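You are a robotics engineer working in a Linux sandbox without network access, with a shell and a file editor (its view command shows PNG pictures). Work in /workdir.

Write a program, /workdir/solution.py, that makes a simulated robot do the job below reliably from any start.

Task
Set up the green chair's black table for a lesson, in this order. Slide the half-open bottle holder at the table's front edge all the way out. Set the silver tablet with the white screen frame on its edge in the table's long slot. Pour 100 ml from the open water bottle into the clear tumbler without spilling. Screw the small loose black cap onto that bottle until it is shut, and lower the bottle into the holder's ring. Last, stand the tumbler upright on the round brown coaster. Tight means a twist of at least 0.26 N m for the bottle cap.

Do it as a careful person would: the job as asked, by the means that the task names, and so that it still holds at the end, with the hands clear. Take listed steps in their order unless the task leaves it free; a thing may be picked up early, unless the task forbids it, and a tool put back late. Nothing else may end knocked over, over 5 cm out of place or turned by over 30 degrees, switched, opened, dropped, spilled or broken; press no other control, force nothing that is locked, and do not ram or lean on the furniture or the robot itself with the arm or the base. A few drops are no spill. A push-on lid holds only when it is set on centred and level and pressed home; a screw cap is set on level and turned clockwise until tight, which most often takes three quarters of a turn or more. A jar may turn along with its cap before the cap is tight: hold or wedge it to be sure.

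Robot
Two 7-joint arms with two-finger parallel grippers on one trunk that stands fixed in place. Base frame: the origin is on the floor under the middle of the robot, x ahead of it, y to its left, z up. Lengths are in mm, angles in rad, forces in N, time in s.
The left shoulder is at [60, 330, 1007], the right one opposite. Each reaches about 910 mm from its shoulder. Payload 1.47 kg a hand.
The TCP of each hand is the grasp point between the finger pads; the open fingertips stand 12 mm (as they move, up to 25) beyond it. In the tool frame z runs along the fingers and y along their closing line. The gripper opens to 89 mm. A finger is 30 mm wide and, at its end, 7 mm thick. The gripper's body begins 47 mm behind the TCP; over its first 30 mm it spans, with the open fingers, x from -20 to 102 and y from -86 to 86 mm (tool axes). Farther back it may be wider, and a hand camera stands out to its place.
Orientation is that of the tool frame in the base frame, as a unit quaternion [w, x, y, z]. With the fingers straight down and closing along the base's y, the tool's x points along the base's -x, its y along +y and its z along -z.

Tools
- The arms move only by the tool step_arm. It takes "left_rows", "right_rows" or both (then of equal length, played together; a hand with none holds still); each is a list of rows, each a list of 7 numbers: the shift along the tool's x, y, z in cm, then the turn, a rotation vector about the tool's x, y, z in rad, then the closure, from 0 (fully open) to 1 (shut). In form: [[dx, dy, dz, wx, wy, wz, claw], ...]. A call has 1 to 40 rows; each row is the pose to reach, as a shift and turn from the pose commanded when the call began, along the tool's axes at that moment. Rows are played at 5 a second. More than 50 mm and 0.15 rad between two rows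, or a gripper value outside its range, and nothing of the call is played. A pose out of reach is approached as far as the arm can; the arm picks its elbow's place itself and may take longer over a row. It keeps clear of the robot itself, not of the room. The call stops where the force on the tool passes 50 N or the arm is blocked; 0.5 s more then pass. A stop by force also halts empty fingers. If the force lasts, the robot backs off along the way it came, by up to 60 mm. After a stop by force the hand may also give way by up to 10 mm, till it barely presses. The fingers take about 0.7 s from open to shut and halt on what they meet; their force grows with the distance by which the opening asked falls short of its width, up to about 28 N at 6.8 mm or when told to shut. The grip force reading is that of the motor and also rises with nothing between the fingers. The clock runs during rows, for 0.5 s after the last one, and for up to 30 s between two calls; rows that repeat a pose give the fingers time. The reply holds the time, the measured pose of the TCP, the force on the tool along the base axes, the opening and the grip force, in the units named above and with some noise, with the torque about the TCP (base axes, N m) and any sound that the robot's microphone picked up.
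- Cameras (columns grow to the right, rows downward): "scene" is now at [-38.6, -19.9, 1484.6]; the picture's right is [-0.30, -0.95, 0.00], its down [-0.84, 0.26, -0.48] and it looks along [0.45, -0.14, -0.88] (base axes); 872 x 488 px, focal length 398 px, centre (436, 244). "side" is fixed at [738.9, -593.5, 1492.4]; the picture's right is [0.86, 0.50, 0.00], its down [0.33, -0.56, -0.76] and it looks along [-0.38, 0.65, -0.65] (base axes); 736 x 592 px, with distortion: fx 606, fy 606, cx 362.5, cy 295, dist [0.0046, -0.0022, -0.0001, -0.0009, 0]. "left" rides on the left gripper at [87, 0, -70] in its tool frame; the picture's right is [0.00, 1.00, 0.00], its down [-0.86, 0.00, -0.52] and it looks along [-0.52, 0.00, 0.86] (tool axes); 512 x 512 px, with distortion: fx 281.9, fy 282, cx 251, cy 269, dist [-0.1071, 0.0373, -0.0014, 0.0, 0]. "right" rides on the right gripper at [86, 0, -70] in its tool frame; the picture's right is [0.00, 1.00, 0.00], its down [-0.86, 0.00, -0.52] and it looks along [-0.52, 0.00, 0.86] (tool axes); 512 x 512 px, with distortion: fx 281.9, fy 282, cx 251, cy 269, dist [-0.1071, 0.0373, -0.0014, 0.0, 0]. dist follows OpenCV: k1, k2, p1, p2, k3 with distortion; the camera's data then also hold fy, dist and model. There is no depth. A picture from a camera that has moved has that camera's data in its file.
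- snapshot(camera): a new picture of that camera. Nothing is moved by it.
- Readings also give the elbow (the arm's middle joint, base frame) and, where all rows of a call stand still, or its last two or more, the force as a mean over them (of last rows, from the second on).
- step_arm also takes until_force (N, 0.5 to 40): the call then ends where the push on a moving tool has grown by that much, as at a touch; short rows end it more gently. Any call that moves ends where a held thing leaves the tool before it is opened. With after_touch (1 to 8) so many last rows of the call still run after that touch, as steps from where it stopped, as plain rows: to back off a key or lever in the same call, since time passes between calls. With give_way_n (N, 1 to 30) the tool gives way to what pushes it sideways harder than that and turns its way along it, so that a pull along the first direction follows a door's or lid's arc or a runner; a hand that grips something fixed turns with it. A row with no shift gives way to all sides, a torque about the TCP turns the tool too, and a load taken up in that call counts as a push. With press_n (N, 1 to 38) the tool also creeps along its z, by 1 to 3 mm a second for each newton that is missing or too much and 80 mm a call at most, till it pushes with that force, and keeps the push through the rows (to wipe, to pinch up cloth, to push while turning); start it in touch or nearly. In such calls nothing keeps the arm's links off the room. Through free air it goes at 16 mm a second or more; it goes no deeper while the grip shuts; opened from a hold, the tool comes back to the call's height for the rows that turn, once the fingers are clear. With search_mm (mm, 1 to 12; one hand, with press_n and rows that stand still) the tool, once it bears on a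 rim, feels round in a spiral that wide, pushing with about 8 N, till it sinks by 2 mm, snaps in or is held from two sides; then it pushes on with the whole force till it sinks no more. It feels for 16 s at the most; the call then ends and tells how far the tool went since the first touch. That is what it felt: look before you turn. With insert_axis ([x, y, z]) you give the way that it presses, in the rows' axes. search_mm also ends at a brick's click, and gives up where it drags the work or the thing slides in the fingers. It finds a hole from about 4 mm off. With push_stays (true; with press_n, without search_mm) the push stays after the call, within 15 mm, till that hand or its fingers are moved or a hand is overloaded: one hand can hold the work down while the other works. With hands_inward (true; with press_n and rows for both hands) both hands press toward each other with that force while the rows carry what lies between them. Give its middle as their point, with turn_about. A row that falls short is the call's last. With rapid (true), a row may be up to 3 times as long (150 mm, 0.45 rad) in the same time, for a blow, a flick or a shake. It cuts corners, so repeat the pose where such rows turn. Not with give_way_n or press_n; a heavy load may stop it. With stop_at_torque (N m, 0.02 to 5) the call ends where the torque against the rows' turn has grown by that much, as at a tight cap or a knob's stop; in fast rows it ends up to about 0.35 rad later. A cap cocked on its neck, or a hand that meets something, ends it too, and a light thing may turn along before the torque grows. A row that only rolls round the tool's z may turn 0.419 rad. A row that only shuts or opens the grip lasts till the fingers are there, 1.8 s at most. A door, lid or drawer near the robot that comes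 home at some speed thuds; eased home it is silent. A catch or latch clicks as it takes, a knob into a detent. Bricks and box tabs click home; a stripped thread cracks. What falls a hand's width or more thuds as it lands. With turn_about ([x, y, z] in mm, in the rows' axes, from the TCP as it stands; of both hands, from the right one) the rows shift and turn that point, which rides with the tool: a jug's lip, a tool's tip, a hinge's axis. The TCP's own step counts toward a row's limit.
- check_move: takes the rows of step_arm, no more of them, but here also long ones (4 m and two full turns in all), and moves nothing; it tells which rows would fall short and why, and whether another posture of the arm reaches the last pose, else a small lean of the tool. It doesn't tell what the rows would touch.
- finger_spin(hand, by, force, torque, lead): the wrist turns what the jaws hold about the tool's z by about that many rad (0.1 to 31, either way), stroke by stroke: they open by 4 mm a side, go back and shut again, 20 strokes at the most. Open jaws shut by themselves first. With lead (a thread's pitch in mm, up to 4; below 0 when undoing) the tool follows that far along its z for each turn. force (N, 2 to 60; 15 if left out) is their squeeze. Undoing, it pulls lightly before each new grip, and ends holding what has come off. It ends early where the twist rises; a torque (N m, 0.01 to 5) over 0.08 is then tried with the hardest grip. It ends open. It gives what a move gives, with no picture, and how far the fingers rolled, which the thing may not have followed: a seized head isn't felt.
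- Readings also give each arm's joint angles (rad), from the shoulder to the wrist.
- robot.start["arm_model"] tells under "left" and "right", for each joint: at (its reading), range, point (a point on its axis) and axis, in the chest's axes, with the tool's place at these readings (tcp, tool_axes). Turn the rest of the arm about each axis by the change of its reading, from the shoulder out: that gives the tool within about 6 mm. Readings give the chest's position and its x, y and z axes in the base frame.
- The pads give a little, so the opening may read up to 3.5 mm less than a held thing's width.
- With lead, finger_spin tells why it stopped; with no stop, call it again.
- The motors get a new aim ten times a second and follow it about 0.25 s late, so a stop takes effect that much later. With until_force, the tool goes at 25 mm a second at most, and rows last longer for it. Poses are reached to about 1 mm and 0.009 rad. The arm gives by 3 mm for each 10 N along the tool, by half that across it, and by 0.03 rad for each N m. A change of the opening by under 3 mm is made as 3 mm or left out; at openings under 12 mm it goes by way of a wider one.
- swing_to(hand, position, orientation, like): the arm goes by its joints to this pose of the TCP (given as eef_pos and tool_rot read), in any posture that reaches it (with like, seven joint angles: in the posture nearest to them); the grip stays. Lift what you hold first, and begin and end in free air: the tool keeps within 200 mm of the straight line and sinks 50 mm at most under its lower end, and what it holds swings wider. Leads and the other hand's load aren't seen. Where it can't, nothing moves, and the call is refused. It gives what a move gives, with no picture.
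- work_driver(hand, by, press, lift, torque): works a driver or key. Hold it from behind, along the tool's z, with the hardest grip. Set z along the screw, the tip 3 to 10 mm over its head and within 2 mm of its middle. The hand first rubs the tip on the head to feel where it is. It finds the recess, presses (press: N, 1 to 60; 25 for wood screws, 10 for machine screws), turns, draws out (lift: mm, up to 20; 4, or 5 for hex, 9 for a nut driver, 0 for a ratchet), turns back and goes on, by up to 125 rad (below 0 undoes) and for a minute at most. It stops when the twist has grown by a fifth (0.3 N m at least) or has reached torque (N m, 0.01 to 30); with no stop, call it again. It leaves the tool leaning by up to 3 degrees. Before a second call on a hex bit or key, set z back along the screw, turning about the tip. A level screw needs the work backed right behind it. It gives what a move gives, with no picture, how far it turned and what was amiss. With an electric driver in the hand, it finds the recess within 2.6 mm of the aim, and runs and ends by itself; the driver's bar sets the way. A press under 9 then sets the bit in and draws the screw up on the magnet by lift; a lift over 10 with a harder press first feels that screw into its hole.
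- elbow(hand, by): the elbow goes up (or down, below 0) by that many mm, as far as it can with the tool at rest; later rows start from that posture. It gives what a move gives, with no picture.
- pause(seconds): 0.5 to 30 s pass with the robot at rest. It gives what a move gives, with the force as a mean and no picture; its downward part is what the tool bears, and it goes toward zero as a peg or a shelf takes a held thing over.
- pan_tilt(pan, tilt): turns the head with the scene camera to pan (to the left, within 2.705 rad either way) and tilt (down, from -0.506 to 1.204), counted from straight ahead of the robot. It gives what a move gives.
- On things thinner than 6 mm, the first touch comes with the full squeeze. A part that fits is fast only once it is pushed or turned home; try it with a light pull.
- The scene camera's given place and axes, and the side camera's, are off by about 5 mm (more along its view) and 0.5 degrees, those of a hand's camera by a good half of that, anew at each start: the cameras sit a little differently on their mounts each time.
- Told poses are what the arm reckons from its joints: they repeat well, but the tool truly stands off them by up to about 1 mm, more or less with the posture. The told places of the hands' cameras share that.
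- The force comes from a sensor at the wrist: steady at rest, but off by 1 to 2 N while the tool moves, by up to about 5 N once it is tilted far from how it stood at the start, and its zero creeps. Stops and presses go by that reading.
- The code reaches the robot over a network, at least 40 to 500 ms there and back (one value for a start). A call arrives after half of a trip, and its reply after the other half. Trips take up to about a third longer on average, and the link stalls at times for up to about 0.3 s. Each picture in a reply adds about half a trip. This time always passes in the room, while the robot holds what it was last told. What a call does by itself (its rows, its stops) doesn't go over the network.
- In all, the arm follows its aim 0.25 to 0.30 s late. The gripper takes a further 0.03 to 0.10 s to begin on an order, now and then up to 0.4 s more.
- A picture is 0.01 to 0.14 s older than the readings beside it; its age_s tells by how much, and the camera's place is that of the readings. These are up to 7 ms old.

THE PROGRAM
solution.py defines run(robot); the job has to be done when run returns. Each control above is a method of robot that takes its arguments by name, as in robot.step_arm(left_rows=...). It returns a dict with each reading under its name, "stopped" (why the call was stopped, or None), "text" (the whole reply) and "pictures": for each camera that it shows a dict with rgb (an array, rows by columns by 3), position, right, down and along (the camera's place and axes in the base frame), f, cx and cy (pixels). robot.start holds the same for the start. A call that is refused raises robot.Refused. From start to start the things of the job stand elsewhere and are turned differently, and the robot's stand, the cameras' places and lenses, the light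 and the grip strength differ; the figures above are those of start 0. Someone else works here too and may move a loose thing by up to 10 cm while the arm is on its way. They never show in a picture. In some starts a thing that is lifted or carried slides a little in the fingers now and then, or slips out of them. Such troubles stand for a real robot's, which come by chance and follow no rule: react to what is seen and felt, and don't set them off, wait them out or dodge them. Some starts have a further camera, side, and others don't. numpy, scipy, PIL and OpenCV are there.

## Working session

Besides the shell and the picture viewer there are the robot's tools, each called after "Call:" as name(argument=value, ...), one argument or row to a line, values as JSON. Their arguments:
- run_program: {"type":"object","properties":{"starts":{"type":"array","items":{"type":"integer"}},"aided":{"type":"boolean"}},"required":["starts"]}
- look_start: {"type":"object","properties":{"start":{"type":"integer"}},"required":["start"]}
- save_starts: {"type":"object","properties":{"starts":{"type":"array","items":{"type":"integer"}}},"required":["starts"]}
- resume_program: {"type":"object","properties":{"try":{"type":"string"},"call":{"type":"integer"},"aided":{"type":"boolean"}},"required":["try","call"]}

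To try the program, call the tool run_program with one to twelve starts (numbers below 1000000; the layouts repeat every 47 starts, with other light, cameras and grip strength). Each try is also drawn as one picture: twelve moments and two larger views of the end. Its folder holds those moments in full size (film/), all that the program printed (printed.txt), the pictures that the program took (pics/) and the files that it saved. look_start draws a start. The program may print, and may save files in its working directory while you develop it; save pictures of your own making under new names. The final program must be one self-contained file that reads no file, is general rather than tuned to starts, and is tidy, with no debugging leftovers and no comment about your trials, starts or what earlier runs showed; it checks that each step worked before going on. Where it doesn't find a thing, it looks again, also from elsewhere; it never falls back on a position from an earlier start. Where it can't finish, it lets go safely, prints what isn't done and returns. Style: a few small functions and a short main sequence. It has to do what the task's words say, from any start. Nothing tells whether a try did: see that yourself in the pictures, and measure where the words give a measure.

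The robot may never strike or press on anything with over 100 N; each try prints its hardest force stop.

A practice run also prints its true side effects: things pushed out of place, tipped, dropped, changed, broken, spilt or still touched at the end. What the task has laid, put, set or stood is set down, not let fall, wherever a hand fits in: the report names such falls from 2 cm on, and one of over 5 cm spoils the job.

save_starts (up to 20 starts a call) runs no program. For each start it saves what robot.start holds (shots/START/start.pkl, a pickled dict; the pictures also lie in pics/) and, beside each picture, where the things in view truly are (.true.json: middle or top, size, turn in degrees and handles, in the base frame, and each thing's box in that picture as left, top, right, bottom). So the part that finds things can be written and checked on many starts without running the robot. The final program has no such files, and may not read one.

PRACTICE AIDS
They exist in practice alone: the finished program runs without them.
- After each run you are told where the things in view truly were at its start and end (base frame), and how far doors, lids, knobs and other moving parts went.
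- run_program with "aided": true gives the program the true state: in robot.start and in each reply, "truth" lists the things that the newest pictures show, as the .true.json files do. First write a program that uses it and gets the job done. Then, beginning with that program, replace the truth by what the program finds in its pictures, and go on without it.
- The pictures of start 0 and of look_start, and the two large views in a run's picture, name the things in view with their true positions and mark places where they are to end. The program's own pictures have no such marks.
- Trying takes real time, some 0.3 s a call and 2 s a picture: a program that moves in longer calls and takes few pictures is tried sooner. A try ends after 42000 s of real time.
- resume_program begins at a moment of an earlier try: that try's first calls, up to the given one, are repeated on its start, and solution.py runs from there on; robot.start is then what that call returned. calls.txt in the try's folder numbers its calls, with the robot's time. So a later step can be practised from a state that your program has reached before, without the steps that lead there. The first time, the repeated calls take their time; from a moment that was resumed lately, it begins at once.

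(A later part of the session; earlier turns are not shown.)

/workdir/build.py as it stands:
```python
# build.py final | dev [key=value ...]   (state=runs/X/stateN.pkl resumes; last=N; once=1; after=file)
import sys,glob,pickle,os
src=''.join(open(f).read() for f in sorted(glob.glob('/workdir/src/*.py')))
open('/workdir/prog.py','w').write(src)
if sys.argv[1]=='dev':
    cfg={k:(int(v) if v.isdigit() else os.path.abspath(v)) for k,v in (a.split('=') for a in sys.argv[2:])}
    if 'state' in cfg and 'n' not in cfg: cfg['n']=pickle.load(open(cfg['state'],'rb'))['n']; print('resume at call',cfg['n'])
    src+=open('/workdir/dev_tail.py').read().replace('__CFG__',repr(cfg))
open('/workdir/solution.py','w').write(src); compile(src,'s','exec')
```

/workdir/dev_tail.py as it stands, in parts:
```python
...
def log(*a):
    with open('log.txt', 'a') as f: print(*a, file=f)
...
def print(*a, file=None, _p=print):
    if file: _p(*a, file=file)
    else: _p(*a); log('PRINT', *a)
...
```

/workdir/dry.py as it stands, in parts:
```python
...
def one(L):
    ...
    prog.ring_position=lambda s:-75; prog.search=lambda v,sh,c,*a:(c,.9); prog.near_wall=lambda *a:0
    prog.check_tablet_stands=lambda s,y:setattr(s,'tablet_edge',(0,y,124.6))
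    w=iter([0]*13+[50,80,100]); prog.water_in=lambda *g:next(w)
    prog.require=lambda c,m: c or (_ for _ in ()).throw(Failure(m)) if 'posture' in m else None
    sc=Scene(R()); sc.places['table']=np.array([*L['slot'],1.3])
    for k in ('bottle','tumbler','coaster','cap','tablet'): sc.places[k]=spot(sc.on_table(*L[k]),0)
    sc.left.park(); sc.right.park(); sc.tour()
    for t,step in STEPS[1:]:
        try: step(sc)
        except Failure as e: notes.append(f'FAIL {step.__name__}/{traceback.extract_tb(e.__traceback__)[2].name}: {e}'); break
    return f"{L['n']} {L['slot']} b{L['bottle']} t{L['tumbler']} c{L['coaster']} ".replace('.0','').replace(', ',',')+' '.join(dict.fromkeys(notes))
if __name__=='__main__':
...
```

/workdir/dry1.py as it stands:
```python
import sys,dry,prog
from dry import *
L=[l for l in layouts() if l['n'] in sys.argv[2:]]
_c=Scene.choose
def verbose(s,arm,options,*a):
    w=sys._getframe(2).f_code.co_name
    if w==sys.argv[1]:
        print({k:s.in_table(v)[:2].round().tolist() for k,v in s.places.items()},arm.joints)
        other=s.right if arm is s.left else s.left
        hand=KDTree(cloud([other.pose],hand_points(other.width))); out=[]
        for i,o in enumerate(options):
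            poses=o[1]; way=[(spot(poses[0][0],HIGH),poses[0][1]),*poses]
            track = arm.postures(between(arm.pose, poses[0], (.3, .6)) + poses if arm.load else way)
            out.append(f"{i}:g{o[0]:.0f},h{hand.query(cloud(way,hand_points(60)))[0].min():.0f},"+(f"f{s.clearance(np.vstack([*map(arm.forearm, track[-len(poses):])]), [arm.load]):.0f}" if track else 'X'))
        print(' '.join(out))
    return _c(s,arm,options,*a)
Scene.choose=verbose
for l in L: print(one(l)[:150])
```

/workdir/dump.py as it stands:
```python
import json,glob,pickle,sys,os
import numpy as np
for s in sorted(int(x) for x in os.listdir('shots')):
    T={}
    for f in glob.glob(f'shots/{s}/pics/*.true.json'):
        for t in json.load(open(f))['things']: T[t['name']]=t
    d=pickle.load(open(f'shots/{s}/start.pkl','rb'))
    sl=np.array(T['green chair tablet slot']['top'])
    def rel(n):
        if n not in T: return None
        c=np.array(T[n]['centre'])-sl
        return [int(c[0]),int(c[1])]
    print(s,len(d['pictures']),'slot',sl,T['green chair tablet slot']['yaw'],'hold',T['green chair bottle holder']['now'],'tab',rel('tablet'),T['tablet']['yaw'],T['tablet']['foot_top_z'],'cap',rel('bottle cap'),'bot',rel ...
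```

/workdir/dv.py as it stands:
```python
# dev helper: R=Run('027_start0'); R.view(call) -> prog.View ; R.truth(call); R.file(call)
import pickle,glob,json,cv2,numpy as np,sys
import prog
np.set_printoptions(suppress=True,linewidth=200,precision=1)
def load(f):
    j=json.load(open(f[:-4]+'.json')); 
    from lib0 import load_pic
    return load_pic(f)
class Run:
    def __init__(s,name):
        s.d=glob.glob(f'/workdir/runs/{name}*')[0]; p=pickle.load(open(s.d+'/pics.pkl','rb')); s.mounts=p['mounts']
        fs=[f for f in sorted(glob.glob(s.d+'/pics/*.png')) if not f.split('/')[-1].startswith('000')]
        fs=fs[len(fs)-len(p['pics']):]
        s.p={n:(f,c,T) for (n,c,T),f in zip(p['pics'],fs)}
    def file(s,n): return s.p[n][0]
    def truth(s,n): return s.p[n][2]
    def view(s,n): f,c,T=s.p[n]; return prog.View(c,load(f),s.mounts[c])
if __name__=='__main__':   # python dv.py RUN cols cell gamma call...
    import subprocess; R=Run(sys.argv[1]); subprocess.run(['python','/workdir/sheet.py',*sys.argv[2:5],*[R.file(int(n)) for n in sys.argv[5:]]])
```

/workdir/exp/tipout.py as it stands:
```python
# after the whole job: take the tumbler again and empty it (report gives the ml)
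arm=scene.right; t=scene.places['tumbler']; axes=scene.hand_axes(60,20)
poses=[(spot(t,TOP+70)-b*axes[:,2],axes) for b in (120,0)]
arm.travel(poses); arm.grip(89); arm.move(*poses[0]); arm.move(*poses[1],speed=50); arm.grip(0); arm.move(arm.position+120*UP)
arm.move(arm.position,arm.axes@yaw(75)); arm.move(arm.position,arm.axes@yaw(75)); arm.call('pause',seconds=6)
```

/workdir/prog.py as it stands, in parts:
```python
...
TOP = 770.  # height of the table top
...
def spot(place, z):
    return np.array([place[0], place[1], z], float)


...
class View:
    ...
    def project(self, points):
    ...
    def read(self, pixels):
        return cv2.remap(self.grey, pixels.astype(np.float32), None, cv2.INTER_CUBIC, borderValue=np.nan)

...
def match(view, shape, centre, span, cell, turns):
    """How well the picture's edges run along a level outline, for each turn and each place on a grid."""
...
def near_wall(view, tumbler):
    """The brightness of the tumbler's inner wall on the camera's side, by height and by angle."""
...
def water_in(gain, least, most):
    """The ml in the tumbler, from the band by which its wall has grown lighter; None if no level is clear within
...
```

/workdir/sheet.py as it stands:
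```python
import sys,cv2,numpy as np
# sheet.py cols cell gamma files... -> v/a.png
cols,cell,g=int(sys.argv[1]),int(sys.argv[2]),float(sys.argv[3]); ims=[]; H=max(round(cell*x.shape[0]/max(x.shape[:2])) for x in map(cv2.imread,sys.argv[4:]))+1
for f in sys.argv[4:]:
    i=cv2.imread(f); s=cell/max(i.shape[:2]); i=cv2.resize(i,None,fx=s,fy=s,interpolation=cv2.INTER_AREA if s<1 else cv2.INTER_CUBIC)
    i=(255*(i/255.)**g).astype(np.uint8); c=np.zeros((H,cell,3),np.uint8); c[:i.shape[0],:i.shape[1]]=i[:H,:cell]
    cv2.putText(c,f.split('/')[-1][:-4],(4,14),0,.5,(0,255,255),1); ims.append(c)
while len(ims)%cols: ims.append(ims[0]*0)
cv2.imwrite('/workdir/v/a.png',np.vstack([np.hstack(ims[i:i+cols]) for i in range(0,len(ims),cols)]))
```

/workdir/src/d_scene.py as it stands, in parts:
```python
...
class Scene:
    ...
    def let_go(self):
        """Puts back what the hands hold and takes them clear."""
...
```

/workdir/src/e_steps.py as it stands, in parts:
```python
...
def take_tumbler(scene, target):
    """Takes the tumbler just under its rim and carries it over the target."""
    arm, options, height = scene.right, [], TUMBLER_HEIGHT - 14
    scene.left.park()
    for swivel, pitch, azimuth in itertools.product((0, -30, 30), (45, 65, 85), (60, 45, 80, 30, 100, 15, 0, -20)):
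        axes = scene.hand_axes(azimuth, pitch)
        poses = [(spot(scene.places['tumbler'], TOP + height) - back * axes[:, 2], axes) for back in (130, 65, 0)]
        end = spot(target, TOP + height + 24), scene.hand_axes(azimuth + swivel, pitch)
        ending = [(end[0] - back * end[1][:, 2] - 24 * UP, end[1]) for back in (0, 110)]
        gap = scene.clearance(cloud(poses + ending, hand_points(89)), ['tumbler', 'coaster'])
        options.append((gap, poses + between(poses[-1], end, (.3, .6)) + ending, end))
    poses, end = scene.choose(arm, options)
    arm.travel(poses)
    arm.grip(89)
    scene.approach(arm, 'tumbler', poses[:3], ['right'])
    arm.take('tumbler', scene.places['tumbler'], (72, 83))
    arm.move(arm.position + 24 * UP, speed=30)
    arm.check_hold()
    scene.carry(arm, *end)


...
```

```bash
cd /workdir && python - <<'E'
def sub(f,a,b):
    s=open(f).read(); assert s.count(a)==1,(f,a,s.count(a)); open(f,'w').write(s.replace(a,b))
sub('src/e_steps.py',"(45, 65, 85), (60, 45, 80","(45, 65, 85, 25), (60, 45, 80")
sub('dry.py',"""        try: step(sc)
        except Failure as e: notes.append(f'FAIL {step.__name__}/{traceback.extract_tb(e.__traceback__)[2].name}: {e}'); break
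""","""        for k in range(3):
            try: step(sc); break
            except Failure as e: notes.append(f"{'FAIL' if k==2 else 'miss'} {step.__name__}/{traceback.extract_tb(e.__traceback__)[-2].name}"); sc.let_go()
        else: break
""")
E
python build.py dev; OMP_NUM_THREADS=1 timeout 280 python dry.py | grep "miss\|MOVED"| cut -c1-200| sed 's/reach:r:tablet *//; s/take_cap#[0-9:]*//'; echo; OMP_NUM_THREADS=1 timeout 290 python dry.py 1 | sed 's/reach:r:tablet *//'| grep "miss\|reach" | cut -c1-230
```

```text
8 [364,-135] b[195,125] t[71,210] c[275,-100] take_tumb#7:24 MOVED [305. 240.] plan_pour#4:19 
13 [314,-85] b[166,134] t[274,80] c[317,-134] miss pour/choose take_tumb#2:25 MOVED [320. 220.]
15 [364,-85] b[200,99] t[75,148] c[273,-157] take_tumb#77:23 MOVED [305. 210.] plan_pour#4:19 
25 [364,-85] b[160,124] t[279,78] c[284,-136] miss pour/choose take_tumb#4:32 MOVED [305. 200.] plan_pour#4:19 

1 [465,-35] b[165,150] t[335,72] c[325,-145] plan_pour#12:10 reach:r:stow_bottle/withdraw/move
3 [465,-35] b[185,152] t[306,290] c[319,-60] miss pour/choose FAIL pour/choose
5 [465,-85] b[169,113] t[280,107] c[248,-102] miss pour/choose FAIL pour/choose
11 [465,-85] b[172,128] t[324,287] c[282,-73] plan_pour#11:14 miss serve_tumbler/choose FAIL serve_tumbler/choose
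13 [365,-35] b[166,134] t[274,80] c[317,-134] miss pour/choose take_tumb#2:25 MOVED [320. 160.] plan_pour#4:19
16 [465,-135] b[170,101] t[267,104] c[245,-73] stand_tab#1:100 miss pour/choose FAIL pour/choose
25 [315,-35] b[160,124] t[279,78] c[284,-136] miss pour/choose take_tumb#2:25 MOVED [320. 190.] plan_pour#1:19
35 [465,-35] b[149,117] t[265,123] c[296,-9] miss pour/choose take_tumb#11:1 MOVED take_bott#4:5 [290. 100.] plan_pour#2:14 reach:r:stow_bottle/withdraw/move
```

```bash
cd /workdir; python build.py dev after=exp/tipout.py
```

```text
(no output)
```

Call:
run_program(
  starts=[55,71,63,60],
  aided=true,
)

```text
start 55: the program ran to its end; ended at 477 s after 277 calls; force stops 0; side effects: glass tipped; spilled 94 ml or g; glass is still touched; something was spilt; picture: runs/032_start55/film.png
truly, at the start (base frame, mm): green chair bottle holder middle [351.0, 114.0, 759.0], slid to 60.0 (shut 0.0, open 102.0); tablet middle [502.0, -220.0, 775.0], turned -179.0 degrees; green chair tablet slot top [364.0, -135.0, 757.0], turned -89.0 degrees; water bottle middle [559.0, -10.0, 857.0], turned -1.0 degrees; tumbler middle [435.0, 75.0, 816.0], turned -71.0 degrees; green chair bottle holder ring top [326.0, 113.0, 710.0], turned -89.0 degrees; coaster middle [639.0, -235.0, 773.0], turned 13.0 degrees; bottle cap middle [520.0, 100.0, 777.0], turned -90.0 degrees; green chair holder stirrup middle [344.0, 114.0, 724.0], turned to -37.1 degrees (shut -90.0, open 0.0); green chair table middle [548.0, -71.0, 761.0], turned to -0.0 degrees (shut 0.0, open 268.0)
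truly, at the end (base frame, mm): green chair bottle holder middle [309.0, 111.0, 759.0], slid to 102.0 (shut 0.0, open 102.0); tablet middle [369.0, -179.0, 826.0], turned -12.0 degrees; green chair tablet slot top [366.0, -137.0, 757.0], turned -88.0 degrees; water bottle middle [285.0, 113.0, 797.0], turned 129.0 degrees; tumbler middle [636.0, -221.0, 972.0], turned -169.0 degrees; green chair bottle holder ring top [284.0, 110.0, 710.0], turned -88.0 degrees; coaster middle [641.0, -234.0, 773.0], turned 13.0 degrees; green chair table middle [549.0, -72.0, 761.0], turned to -0.0 degrees (shut 0.0, open 268.0); green chair table bracket middle [647.0, 107.0, 741.0], turned to 0.2 degrees (shut 0.0, open -100.0); bottle cap middle [285.0, 113.0, 880.0], turned -118.0 degrees
truly, parts that move: green chair bottle holder slides from 0 (shut) to 102 (open) mm: 60 at the start, 60 to 102 on the way, 102 at the end; green chair holder stirrup turns from -90 (shut) to 0 (open) degrees: -37.1 at the start, -37.1 to 0 on the way, -0 at the end; green chair table turns from 0 (shut) to 268 (open) degrees: -0 at the start, -0 to -0 on the way, -0 at the end; silver tablet power button slides from 0 (shut) to 0 (open) mm: -0 at the start, -0 to -0 on the way, -0 at the end; green chair table bracket turns from 0 (shut) to -100 (open) degrees: 0.1 at the start, 0.1 to 0.2 on the way, 0.2 at the end; silver tablet volume down button slides from 0 (shut) to 0 (open) mm: -0 at the start, -0 to -0 on the way, -0 at the end; silver tablet volume up button slides from 0 (shut) to 0 (open) mm: -0 at the start, -0 to -0 on the way, -0 at the end

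start 71: the program ran to its end; ended at 446 s after 249 calls; force stops 0; side effects: glass tipped; spilled 94 ml or g; glass is still touched; something was spilt; picture: runs/032_start71/film.png
truly, at the start (base frame, mm): green chair bottle holder middle [451.0, 164.0, 759.0], slid to 60.0 (shut 0.0, open 102.0); tablet middle [602.0, -170.0, 775.0], turned -180.0 degrees; green chair tablet slot top [465.0, -85.0, 757.0], turned -89.0 degrees; water bottle middle [638.0, 69.0, 857.0], turned -97.0 degrees; tumbler middle [771.0, 81.0, 816.0], turned 120.0 degrees; green chair bottle holder ring top [426.0, 163.0, 710.0], turned -89.0 degrees; coaster middle [737.0, -99.0, 773.0], turned -174.0 degrees; green chair holder stirrup middle [444.0, 164.0, 724.0], turned to -37.1 degrees (shut -90.0, open 0.0); bottle cap middle [620.0, 150.0, 777.0], turned -90.0 degrees
truly, at the end (base frame, mm): green chair bottle holder middle [409.0, 162.0, 759.0], slid to 101.9 (shut 0.0, open 102.0); tablet middle [467.0, -130.0, 826.0], turned -13.0 degrees; green chair tablet slot top [465.0, -86.0, 757.0], turned -88.0 degrees; water bottle middle [382.0, 161.0, 797.0], turned 33.0 degrees; tumbler middle [736.0, -83.0, 971.0], turned 6.0 degrees; green chair bottle holder ring top [385.0, 162.0, 710.0], turned -88.0 degrees; coaster middle [737.0, -99.0, 773.0], turned -174.0 degrees; green chair table middle [649.0, -21.0, 761.0], turned to -0.0 degrees (shut 0.0, open 268.0); green chair table bracket middle [747.0, 157.0, 741.0], turned to 0.1 degrees (shut 0.0, open -100.0); bottle cap middle [382.0, 161.0, 880.0], turned 180.0 degrees
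truly, parts that move: green chair bottle holder slides from 0 (shut) to 102 (open) mm: 60 at the start, 60 to 102 on the way, 101.9 at the end; green chair holder stirrup turns from -90 (shut) to 0 (open) degrees: -37.1 at the start, -37.1 to 0 on the way, -0 at the end; green chair table turns from 0 (shut) to 268 (open) degrees: -0 at the start, -0 to -0 on the way, -0 at the end; green chair table bracket turns from 0 (shut) to -100 (open) degrees: 0 at the start, 0 to 0.1 on the way, 0.1 at the end; green chair swing arm turns from 0 (shut) to -75 (open) degrees: 0 at the start, 0 to 0 on the way, 0 at the end; silver tablet power button slides from 0 (shut) to 0 (open) mm: -0 at the start, -0 to -0 on the way, -0 at the end; silver tablet volume down button slides from 0 (shut) to 0 (open) mm: -0 at the start, -0 to -0 on the way, -0 at the end

start 63: the program ran to its end; ended at 445 s after 250 calls; force stops 0; side effects: glass tipped; spilled 96 ml or g; glass is still touched; something was spilt; picture: runs/032_start63/film.png
truly, at the start (base frame, mm): green chair bottle holder middle [301.0, 214.0, 759.0], slid to 60.0 (shut 0.0, open 102.0); tablet middle [449.0, -119.0, 776.0], turned -179.0 degrees; green chair tablet slot top [315.0, -35.0, 757.0], turned -89.0 degrees; water bottle middle [485.0, 66.0, 857.0], turned -165.0 degrees; tumbler middle [582.0, 69.0, 816.0], turned 0.0 degrees; green chair bottle holder ring top [276.0, 213.0, 710.0], turned -89.0 degrees; coaster middle [560.0, -108.0, 773.0], turned -39.0 degrees; bottle cap middle [470.0, 200.0, 777.0], turned -90.0 degrees; green chair table middle [498.0, 29.0, 761.0], turned to -0.0 degrees (shut 0.0, open 268.0); green chair holder stirrup middle [294.0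, 214.0, 724.0], turned to -37.1 degrees (shut -90.0, open 0.0)
truly, at the end (base frame, mm): green chair bottle holder middle [259.0, 213.0, 759.0], slid to 102.0 (shut 0.0, open 102.0); tablet middle [318.0, -81.0, 826.0], turned -13.0 degrees; green chair tablet slot top [315.0, -35.0, 757.0], turned -89.0 degrees; water bottle middle [232.0, 215.0, 797.0], turned -51.0 degrees; tumbler middle [562.0, -119.0, 971.0], turned 134.0 degrees; green chair bottle holder ring top [235.0, 213.0, 710.0], turned -89.0 degrees; coaster middle [563.0, -146.0, 773.0], turned -28.0 degrees; green chair table middle [498.0, 29.0, 761.0], turned to -0.0 degrees (shut 0.0, open 268.0); silver tablet power button middle [315.0, -3.0, 894.0], slid to -0.0 (shut 0.0, open 0.0); bottle cap middle [232.0, 215.0, 880.0], turned 178.0 degrees
truly, parts that move: green chair bottle holder slides from 0 (shut) to 102 (open) mm: 60 at the start, 60 to 102 on the way, 102 at the end; green chair table turns from 0 (shut) to 268 (open) degrees: -0 at the start, -0 to -0 on the way, -0 at the end; green chair holder stirrup turns from -90 (shut) to 0 (open) degrees: -37.1 at the start, -37.1 to 0 on the way, -0 at the end; silver tablet power button slides from 0 (shut) to 0 (open) mm: -0 at the start, -0 to -0 on the way, -0 at the end; silver tablet volume down button slides from 0 (shut) to 0 (open) mm: -0 at the start, -0 to -0 on the way, -0 at the end; silver tablet volume up button slides from 0 (shut) to 0 (open) mm: -0 at the start, -0 to -0 on the way, -0 at the end; green chair table bracket turns from 0 (shut) to -100 (open) degrees: 0.1 at the start, 0.1 to 0.1 on the way, 0.1 at the end

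start 60: the program ran to its end; ended at 445 s after 247 calls; force stops 0; side effects: bottle is still touched; picture: runs/032_start60/film.png
truly, at the start (base frame, mm): green chair bottle holder middle [301.0, 164.0, 759.0], slid to 60.0 (shut 0.0, open 102.0); tablet middle [450.0, -170.0, 775.0], turned -179.0 degrees; green chair tablet slot top [314.0, -85.0, 757.0], turned -89.0 degrees; water bottle middle [480.0, 49.0, 857.0], turned -122.0 degrees; tumbler middle [588.0, -5.0, 816.0], turned 176.0 degrees; green chair bottle holder ring top [276.0, 164.0, 710.0], turned -89.0 degrees; coaster middle [631.0, -219.0, 773.0], turned 4.0 degrees; bottle cap middle [470.0, 150.0, 777.0], turned -90.0 degrees; green chair table middle [498.0, -21.0, 761.0], turned to -0.0 degrees (shut 0.0, open 268.0); green chair holder stirrup middle [294.0, 164.0, 724.0], turned to -37.1 degrees (shut -90.0, open 0.0); green chair table bracket middle [597.0, 157.0, 741.0], turned to 0.0 degrees (shut 0.0, open -100.0)
truly, at the end (base frame, mm): green chair bottle holder middle [259.0, 162.0, 759.0], slid to 102.0 (shut 0.0, open 102.0); tablet middle [319.0, -132.0, 826.0], turned -14.0 degrees; green chair tablet slot top [315.0, -86.0, 757.0], turned -88.0 degrees; water bottle middle [462.0, -9.0, 857.0], turned -108.0 degrees; tumbler middle [629.0, 143.0, 816.0], turned -180.0 degrees; green chair bottle holder ring top [234.0, 161.0, 710.0], turned -88.0 degrees; coaster middle [632.0, -220.0, 773.0], turned 4.0 degrees; green chair table middle [499.0, -22.0, 761.0], turned to -0.0 degrees (shut 0.0, open 268.0); bottle cap middle [462.0, -9.0, 940.0], turned -27.0 degrees; silver tablet power button middle [315.0, -54.0, 894.0], slid to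 -0.0 (shut 0.0, open 0.0); green chair table bracket middle [597.0, 157.0, 741.0], turned to 0.1 degrees (shut 0.0, open -100.0); green chair holder stirrup middle [234.0, 161.0, 718.0], turned to -0.0 degrees (shut -90.0, open 0.0)
truly, parts that move: green chair bottle holder slides from 0 (shut) to 102 (open) mm: 60 at the start, 60 to 102 on the way, 102 at the end; green chair table turns from 0 (shut) to 268 (open) degrees: -0 at the start, -0 to -0 on the way, -0 at the end; green chair holder stirrup turns from -90 (shut) to 0 (open) degrees: -37.1 at the start, -37.1 to 0 on the way, -0 at the end; green chair table bracket turns from 0 (shut) to -100 (open) degrees: 0 at the start, 0 to 0.1 on the way, 0.1 at the end; silver tablet power button slides from 0 (shut) to 0 (open) mm: -0 at the start, -0 to -0 on the way, -0 at the end; green chair swing arm turns from 0 (shut) to -75 (open) degrees: 0 at the start, 0 to 0 on the way, 0 at the end
Could not pour the water: the right hand finds no room.
Could not screw the cap on: the cap sits too high.
EXC KeyError: 'cap'
```

```bash
cd /workdir; for s in 55 71 63 60; do echo "-- $s"; grep "water [1-9N]\|PRINT\| NO " runs/032_start$s/log.txt | cut -c1-130; grep "screw_cap_on" runs/032_start$s/log.txt | sed -n '4,9p' | sed "s/left joints allow[^]]*]//; s/q\[[^]]*\]//" | cut -c1-260; done
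cat > tm.py <<'E'
import pickle,sys,collections
for d in sys.argv[1:]:
    c=pickle.load(open(d+'/pics.pkl','rb'))['calls']; T=collections.Counter()
    for a,b in zip(c,c[1:]): T[b['name']]+=b['t1']-b['t0']; T['prog']+=b['t0']-a['t1']
    print(d,round(c[-1]['t1']-c[0]['t0']),'cpu',round(c[-1]['cpu']),{k:round(v) for k,v in T.items()}, [(x['n'],round(x['t1']-x['t0'])) for x in sorted(c,key=lambda x:x['t0']-x['t1'])[:8]])
E
python tm.py runs/032*
```

```text
-- 55
  water None at 82.4 steps 5 -3 bounds -10 0 free None
  water 58.9 at 84.4 steps 21 -12 bounds -10 81 free 58.89942352960675
  water 81.7 at 86.1 steps 20 -13 bounds 49 104 free 81.71370751105664
  water 106.6 at 86.8 steps 21 -14 bounds 72 109 free 106.55367184123972
#219 328s screw_cap_on/feel l [484.5, -59.9, 971.5] F [0.0, 0.0, 0.7] w 32.0  {'until_force': 3}  stopped in row 5 (left hand): 
#220 332s attempt/screw_cap_on l [485.4, -60.0, 964.2] F [-0.1, -0.2, 0.8] w 32.0  {'press_n': 6, 'search_mm': 3} ["", 'the left tool went since the first touch: [0.4, 0.2, -7.3]'] stopped in row 3 (left hand): it sank and bears again, or is held from two side
#221 370s attempt/screw_cap_on l [484.9, -59.0, 960.1] F [0.1, -0.4, 0.5] w 47.9  {'by': 14} ['fingers rolled: 8.727', 'strokes: 5'] the twist at the wrist rose to the torque asked for
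#222 372s screw_cap_on/move l [485.1, -59.2, 982.0] F [0.3, 0.1, 0.3] w 47.9    
#223 373s screw_cap_on/grip l [485.1, -59.2, 982.0] F [0.2, 0.1, 0.4] w 0.0    
#224 375s screw_cap_on/feel l [485.3, -59.9, 972.3] F [0.1, -0.4, 1.1] w 0.0  {'until_force': 3}  stopped in row 9 (left hand): 
-- 71
  water None at 82.4 steps 12 -4 bounds -10 0 free 63.19983824547146
  water 61.7 at 84.4 steps 17 -8 bounds -10 81 free 61.69406469883001
  water 83.0 at 85.8 steps 16 -9 bounds 52 101 free 83.03079274213846
  water 107.2 at 86.4 steps 22 -7 bounds 73 110 free 107.24467729943338
#191 293s screw_cap_on/feel l [563.4, -13.1, 970.5] F [-0.5, -0.1, 1.5] w 31.7  {'until_force': 3}  stopped in row 7 (left hand): 
#192 296s attempt/screw_cap_on l [563.0, -13.8, 962.6] F [-0.1, -0.7, 0.8] w 31.7  {'press_n': 6, 'search_mm': 3} ["", 'the left tool went since the first touch: [-0.3, -0.5, -7.6]'] stopped in row 3 (left hand): it sank and bears again, or is held from two si
#193 335s attempt/screw_cap_on l [562.8, -13.9, 959.4] F [-0.3, -0.1, 0.7] w 47.7  {'by': 14} ['fingers rolled: 8.901', 'strokes: 5'] the twist at the wrist rose to the torque asked for
#194 336s screw_cap_on/move l [563.0, -13.8, 982.4] F [-0.4, -0.4, 0.4] w 47.7    
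#195 337s screw_cap_on/grip l [563.0, -13.7, 982.0] F [-0.2, -0.5, 0.4] w 0.0    
#196 340s screw_cap_on/feel l [563.1, -14.1, 972.6] F [-0.2, -0.4, 1.0] w 0.0  {'until_force': 3}  stopped in row 9 (left hand): 
-- 63
  water None at 82.4 steps 14 -4 bounds -10 0 free 23.6290354783615
  water 68.8 at 84.4 steps 15 -7 bounds -10 81 free 68.77659489692853
  water 82.3 at 85.1 steps 17 -7 bounds 59 96 free 82.33937235809506
  water 97.8 at 86.0 steps 17 -10 bounds 72 113 free 97.83529934731209
#192 282s screw_cap_on/feel l [462.7, -4.8, 970.3] F [-0.4, 0.6, 0.0] w 31.6  {'until_force': 3}  stopped in row 6 (left hand): 
#193 299s attempt/screw_cap_on l [462.1, -2.4, 962.6] F [-0.2, 0.7, 5.8] w 31.6  {'press_n': 6, 'search_mm': 3} ["", 'the left tool went since the first touch: [-1.0, 2.1, 0.0]'] 
#194 338s attempt/screw_cap_on l [462.5, -2.1, 959.1] F [-0.4, 0.0, 0.1] w 47.5  {'by': 14} ['fingers rolled: 8.936', 'strokes: 5'] the twist at the wrist rose to the torque asked for
#195 340s screw_cap_on/move l [462.6, -2.2, 981.8] F [-0.6, -0.1, 0.1] w 47.5    
#196 341s screw_cap_on/grip l [462.7, -2.2, 982.2] F [-0.5, 0.1, 0.0] w 0.0    
#197 344s screw_cap_on/feel l [463.1, -2.4, 972.9] F [-0.6, 0.2, 1.1] w 0.0  {'until_force': 3}  stopped in row 9 (left hand): 
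-- 60
PRINT Could not pour the water: the right hand finds no room.
  water None at 80.4 steps 6 -2 bounds -10 0 free 19.328694452479443
  water 38.1 at 82.4 steps 17 -3 bounds -10 81 free 38.103175655835564
  water 63.2 at 84.4 steps 18 -10 bounds 28 88 free 63.19644353862478
  water 91.5 at 86.4 steps 18 -11 bounds 53 113 free 91.5199168191386
  water 101.7 at 86.5 steps 17 -12 bounds 82 108 free 101.72916935433518
PRINT Could not screw the cap on: the cap sits too high.
PRINT EXC KeyError: 'cap'
#223 364s screw_cap_on/feel l [462.9, -8.1, 969.8] F [-0.4, -0.3, 0.5] w 31.5  {'until_force': 3}  stopped in row 6 (left hand): 
#224 367s attempt/screw_cap_on l [464.1, -8.2, 962.0] F [0.3, 0.1, 0.4] w 31.5  {'press_n': 6, 'search_mm': 3} ["", 'the left tool went since the first touch: [0.8, 0.1, -7.7]'] stopped in row 3 (left hand): it sank and bears again, or is held from two sides; 
#225 405s attempt/screw_cap_on l [463.3, -8.8, 956.6] F [0.0, 0.1, 0.1] w 48.0  {'by': 14} ['fingers rolled: 8.709', 'strokes: 5'] the twist at the wrist rose to the torque asked for
#226 407s screw_cap_on/move l [463.1, -8.5, 982.6] F [-0.3, 0.2, -0.1] w 48.0    
#227 408s screw_cap_on/grip l [462.9, -8.8, 982.0] F [-0.4, 0.1, 0.0] w 0.0    
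#228 411s screw_cap_on/feel l [463.3, -8.5, 969.0] F [-0.5, 0.1, 1.9] w 0.0  {'until_force': 3}  
runs/032_start55 1717 cpu 18 {'snapshot': 83, 'prog': 20, 'swing_to': 127, 'step_arm': 1166, 'finger_spin': 112, 'pause': 209} [(277, 209), (276, 169), (178, 144), (221, 112), (182, 103), (180, 97), (184, 64), (275, 35)]
runs/032_start60 1235 cpu 18 {'snapshot': 94, 'prog': 19, 'swing_to': 139, 'step_arm': 870, 'finger_spin': 112} [(180, 114), (225, 112), (184, 95), (182, 94), (186, 86), (188, 56), (178, 27), (176, 24)]
runs/032_start63 1543 cpu 16 {'snapshot': 86, 'prog': 16, 'swing_to': 112, 'step_arm': 1166, 'finger_spin': 74, 'pause': 88} [(249, 234), (151, 122), (153, 92), (155, 92), (250, 88), (194, 74), (157, 47), (193, 38)]
runs/032_start71 1661 cpu 16 {'snapshot': 89, 'prog': 17, 'swing_to': 116, 'step_arm': 1113, 'finger_spin': 80, 'pause': 246} [(249, 246), (248, 211), (150, 134), (154, 96), (152, 81), (193, 80), (156, 53), (247, 39)]
```

```bash
cd /workdir && cat > wp.py <<'E'
# wp.py RUN.. : wall gain images + profiles of the last pour readings
from dv import *
from prog import *
import re
def pour_views(name):
    R=Run(name); L=open(R.d+'/log.txt').read().split('\n')
    i=[k for k,l in enumerate(L) if 'search watch_tumbler' in l][-1]; n0=int(re.match(r'#(\d+)',L[i-1])[1])
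    t=[l for l in L[:i] if 'see tumbler' in l and ' ok ' in l][-1]; t=np.array([float(x) for x in t.split('ok [')[1].split(']')[0].split()])
    ns=[n0+3]
    while ns[-1]+2 in R.p: ns.append(ns[-1]+2)
    return R,t,ns
if __name__=='__main__':
  rows=[]
  for name in sys.argv[1:]:
    R,t,ns=pour_views(name); dry=near_wall(R.view(ns[0]),t); row=[]
    for n in ns[-4:]:
        v=R.view(n); g=near_wall(v,t)-dry; im=cv2.resize(np.clip(g*4+100,0,255).astype(np.uint8)[::-1],(112,280)); im=cv2.cvtColor(im,8)
        st=np.median(g[8:]-g[:-8],1); pr=np.zeros((280,80,3),np.uint8)
        cv2.polylines(pr,[np.c_[40+st*1.8,279-np.arange(4,276)].astype(np.int32)],0,(0,255,255)); cv2.line(pr,(40,0),(40,280),(90,90,90))
        w=water_in(g,0,300); cv2.putText(pr,str(w and round(w)),(2,12),0,.45,(255,255,255))
        c=v.project(spot(t,TOP+40)).astype(int); cr=cv2.resize(v.picture['rgb'][c[1]-70:c[1]+70,c[0]-55:c[0]+55,::-1],(220,280),interpolation=2); cr=(255*(cr/255)**.75).astype(np.uint8)
        row+=[cr,im,pr]
    rows.append(np.hstack(row))
  cv2.imwrite('v/a.png',np.vstack(rows))
E
python wp.py 032_start55 032_start71 032_start63 032_start60
```

```text
(no output)
```

View /workdir/v/a.png

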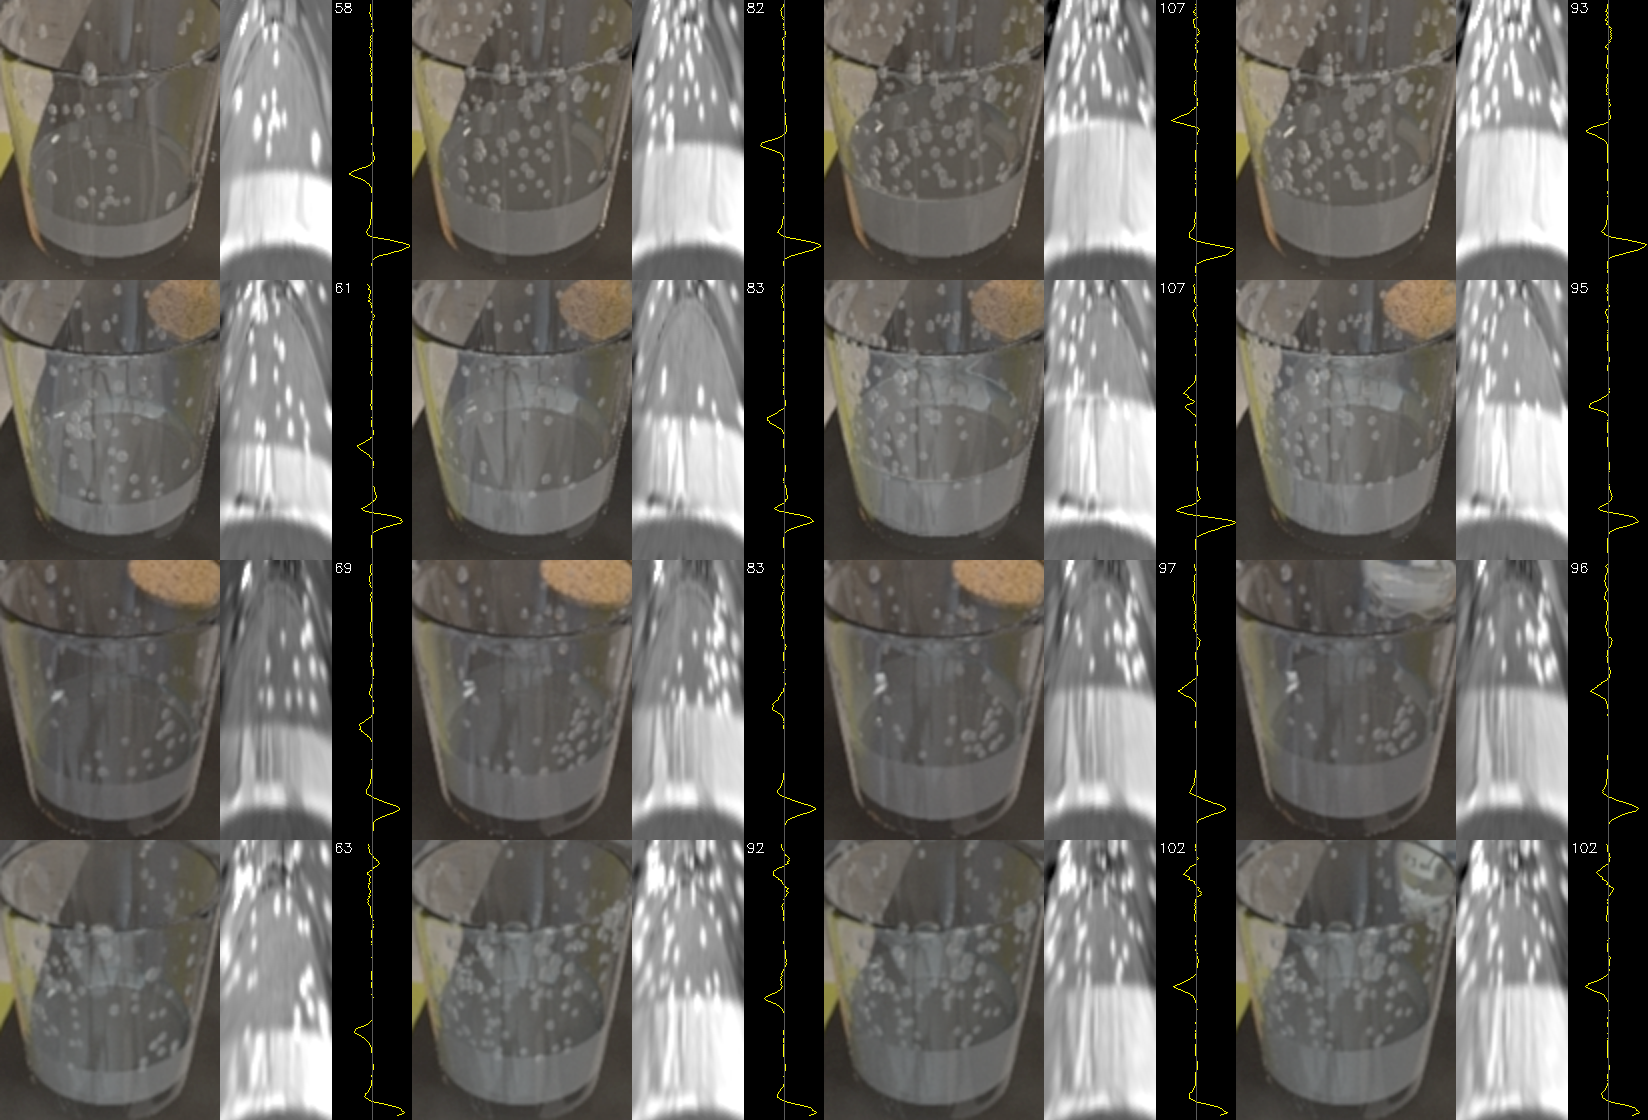

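```bash
cd /workdir && sed -n '/step 3/,/water 0.0 at 42/p' runs/032_start60/log.txt | sed "s/q\[[^]]*\]//" | cut -c1-150 | grep -v "see table"; for s in 55 71 63; do grep -B8 "search watch" runs/032_start$s/log.txt | grep "tumbler" | grep -v "^#" | cut -c1-120; done
```

```text
== step 3 pour the water at call 94
#95 152s overlook/travel l [506.0, 102.8, 1080.3] F [0.1, -1.0, 0.2] w 88.8    
  see tumbler l span 12 score 0.63/0.37 ok [588.6  -5.4   0. ] err [-0.4  0.6]
#98 154s overlook/travel l [457.4, 109.3, 1079.7] F [0.1, -0.4, -0.2] w 88.8    
  see bottle l span 12 score 0.68/0.25 ok [480.   48.1   0. ] err [-0.   0.1]
PRINT Could not pour the water: the right hand finds no room.
#101 159s park/travel l [329.4, 479.7, 1099.7] F [-0.2, -0.1, 0.2] w 88.8    
#102 162s park/travel r [330.1, -480.5, 1100.6] F [-0.1, 0.1, -0.1] w 88.8    
#103 166s overlook/travel l [505.4, 102.0, 1080.2] F [0.3, -1.0, 0.3] w 88.8    
  see tumbler l span 12 score 0.59/0.37 ok [588.7  -5.1   0. ] err [-0.3  0.9]
#106 168s overlook/travel l [458.2, 107.7, 1080.0] F [0.1, -0.3, -0.2] w 88.8    
  see bottle l span 12 score 0.72/0.25 ok [480.   48.4   0. ] err [-0.   0.4]
#109 170s overlook/travel l [505.6, 102.8, 1080.2] F [-0.3, -1.1, 0.2] w 88.8    
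  see tumbler l span 12 score 0.59/0.37 ok [588.6  -4.8   0. ] err [-0.4  1.2]
#112 175s park/travel l [330.2, 479.9, 1099.6] F [-0.4, -0.1, -0.1] w 88.8    
  choose take_tumbler option 2/96 gap 25 (0.1s)
#113 177s take_tumbler/travel r [575.5, -95.9, 1059.2] F [0.2, 0.3, -0.4] w 88.8    
  see tumbler r span 12 score 0.62/0.25 ok [588.6  -6.9   0. ] err [-0.4 -0.9]
#115 180s approach/move r [575.3, -97.5, 940.4] F [0.1, 0.4, -0.2] w 88.8    
  see tumbler r span 12 score 0.58/0.25 ok [586.6  -6.3   0. ] err [-2.4 -0.3]
#117 182s approach/move r [579.9, -51.4, 894.2] F [0.1, 0.5, -0.1] w 88.8    
  see tumbler r span 12 score 0.61/0.25 ok [588.2  -6.    0. ] err [-0.8 -0. ]
#119 185s approach/move r [587.9, -6.2, 848.6] F [0.2, 0.3, -0.1] w 88.8    
#120 187s take/grip r [587.9, -6.2, 848.7] F [0.0, 0.4, -0.2] w 79.2    
#121 188s take_tumbler/move r [587.6, -6.0, 872.3] F [0.1, 0.3, -2.8] w 79.2    
#122 192s carry/move r [628.0, 144.0, 872.1] F [0.2, 0.5, -2.8] w 78.3    
#123 195s set_tumbler_down/feel r [628.1, 143.7, 849.8] F [0.3, 0.9, -1.5] w 78.3  {'until_force': 3}  stopped in row 15 (right hand): 
#124 196s release/grip r [627.6, 144.0, 849.9] F [0.2, 0.4, -0.2] w 88.8    
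#125 199s withdraw/move r [617.1, 66.5, 927.3] F [0.1, 0.4, -0.2] w 88.8    
#126 201s withdraw/move r [616.9, 65.6, 1060.2] F [0.3, 0.5, -0.2] w 88.8    
#127 205s overlook/travel l [546.7, 216.5, 1080.5] F [0.5, -0.8, 0.5] w 88.8    
  see tumbler l span 12 score 0.74/0.25 ok [628.2 145.4   0. ] err [-0.8  2.4]
#130 207s overlook/travel l [458.2, 107.3, 1079.7] F [-0.1, -0.3, 0.5] w 88.8    
  see bottle l span 12 score 0.71/0.25 ok [479.7  48.5   0. ] err [-0.3  0.5]
  choose take_bottle option 0/10 gap 48 (0.1s)
#133 210s take_bottle/travel r [482.5, -45.7, 1060.1] F [-0.1, 0.8, -0.4] w 88.8    
#134 211s take_bottle/grip r [482.5, -45.6, 1060.1] F [0.0, 0.7, -0.5] w 78.9    
  see bottle l span 12 score 0.73/0.25 ok [479.8  48.2   0. ] err [-0.2  0.2]
#136 214s approach/move r [482.9, -46.2, 843.2] F [-0.1, 0.6, -0.2] w 78.9    
  see bottle l span 12 score 0.68/0.25 ok [479.8  48.3   0. ] err [-0.2  0.3]
#138 216s approach/move r [480.4, 4.1, 836.0] F [-0.1, 0.6, -0.1] w 78.9    
  see bottle l span 12 score 0.49/0.25 ok [479.9  48.3   0. ] err [-0.1  0.3]
#140 219s approach/move r [479.3, 48.5, 829.6] F [-0.1, 0.6, -0.2] w 78.9    
#141 220s take/grip r [479.9, 47.8, 829.9] F [-0.3, 0.4, 0.0] w 62.7    
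#142 222s pour/move r [479.6, 47.8, 860.3] F [-0.3, 0.8, -3.2] w 62.7    
#143 224s overlook/travel l [546.8, 217.1, 1080.1] F [0.2, -1.3, 0.4] w 88.8    
  see tumbler l span 12 score 0.69/0.25 ok [627.1 147.    0. ] err [-1.9  4. ]
#146 230s park/travel l [329.8, 479.8, 1100.1] F [-0.3, -0.2, 0.2] w 88.8    
  choose plan_pour option 3/15 gap 45 (0.0s)
#147 231s carry/move r [479.7, 48.0, 863.6] F [-0.4, 0.6, -3.4] w 62.7    
#148 234s carry/move r [585.9, 51.4, 863.9] F [-0.4, 0.6, -3.0] w 62.7    
  choose watch_tumbler option 0/10 gap 68 (0.1s)
#149 237s watch_tumbler/travel l [602.7, 264.7, 1060.1] F [0.9, -0.1, 0.9] w 88.8    
#150 240s watch_tumbler/move l [603.9, 263.8, 848.1] F [1.1, -0.4, 1.2] w 88.8    
  search watch_tumbler [628.6 155.1   0. ] 0.48
  water 0.0 at 42.0 steps 0 0 bounds 0 0 free 0.0
  see tumbler l span 12 score 0.70/0.25 ok [679.5  95.    0. ] err [-0.5  2. ]
  choose watch_tumbler option 0/10 gap 61 (0.1s)
  search watch_tumbler [680.4  92.4   0. ] 0.53
  see tumbler l span 12 score 0.67/0.25 ok [771.6  82.3   0. ] err [0.6 1.3]
  choose watch_tumbler option 0/10 gap 42 (0.1s)
  search watch_tumbler [770.9  79.    0. ] 0.71
  choose watch_tumbler option 0/10 gap 43 (0.1s)
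  search watch_tumbler [582.5  67.    0. ] 0.5
```

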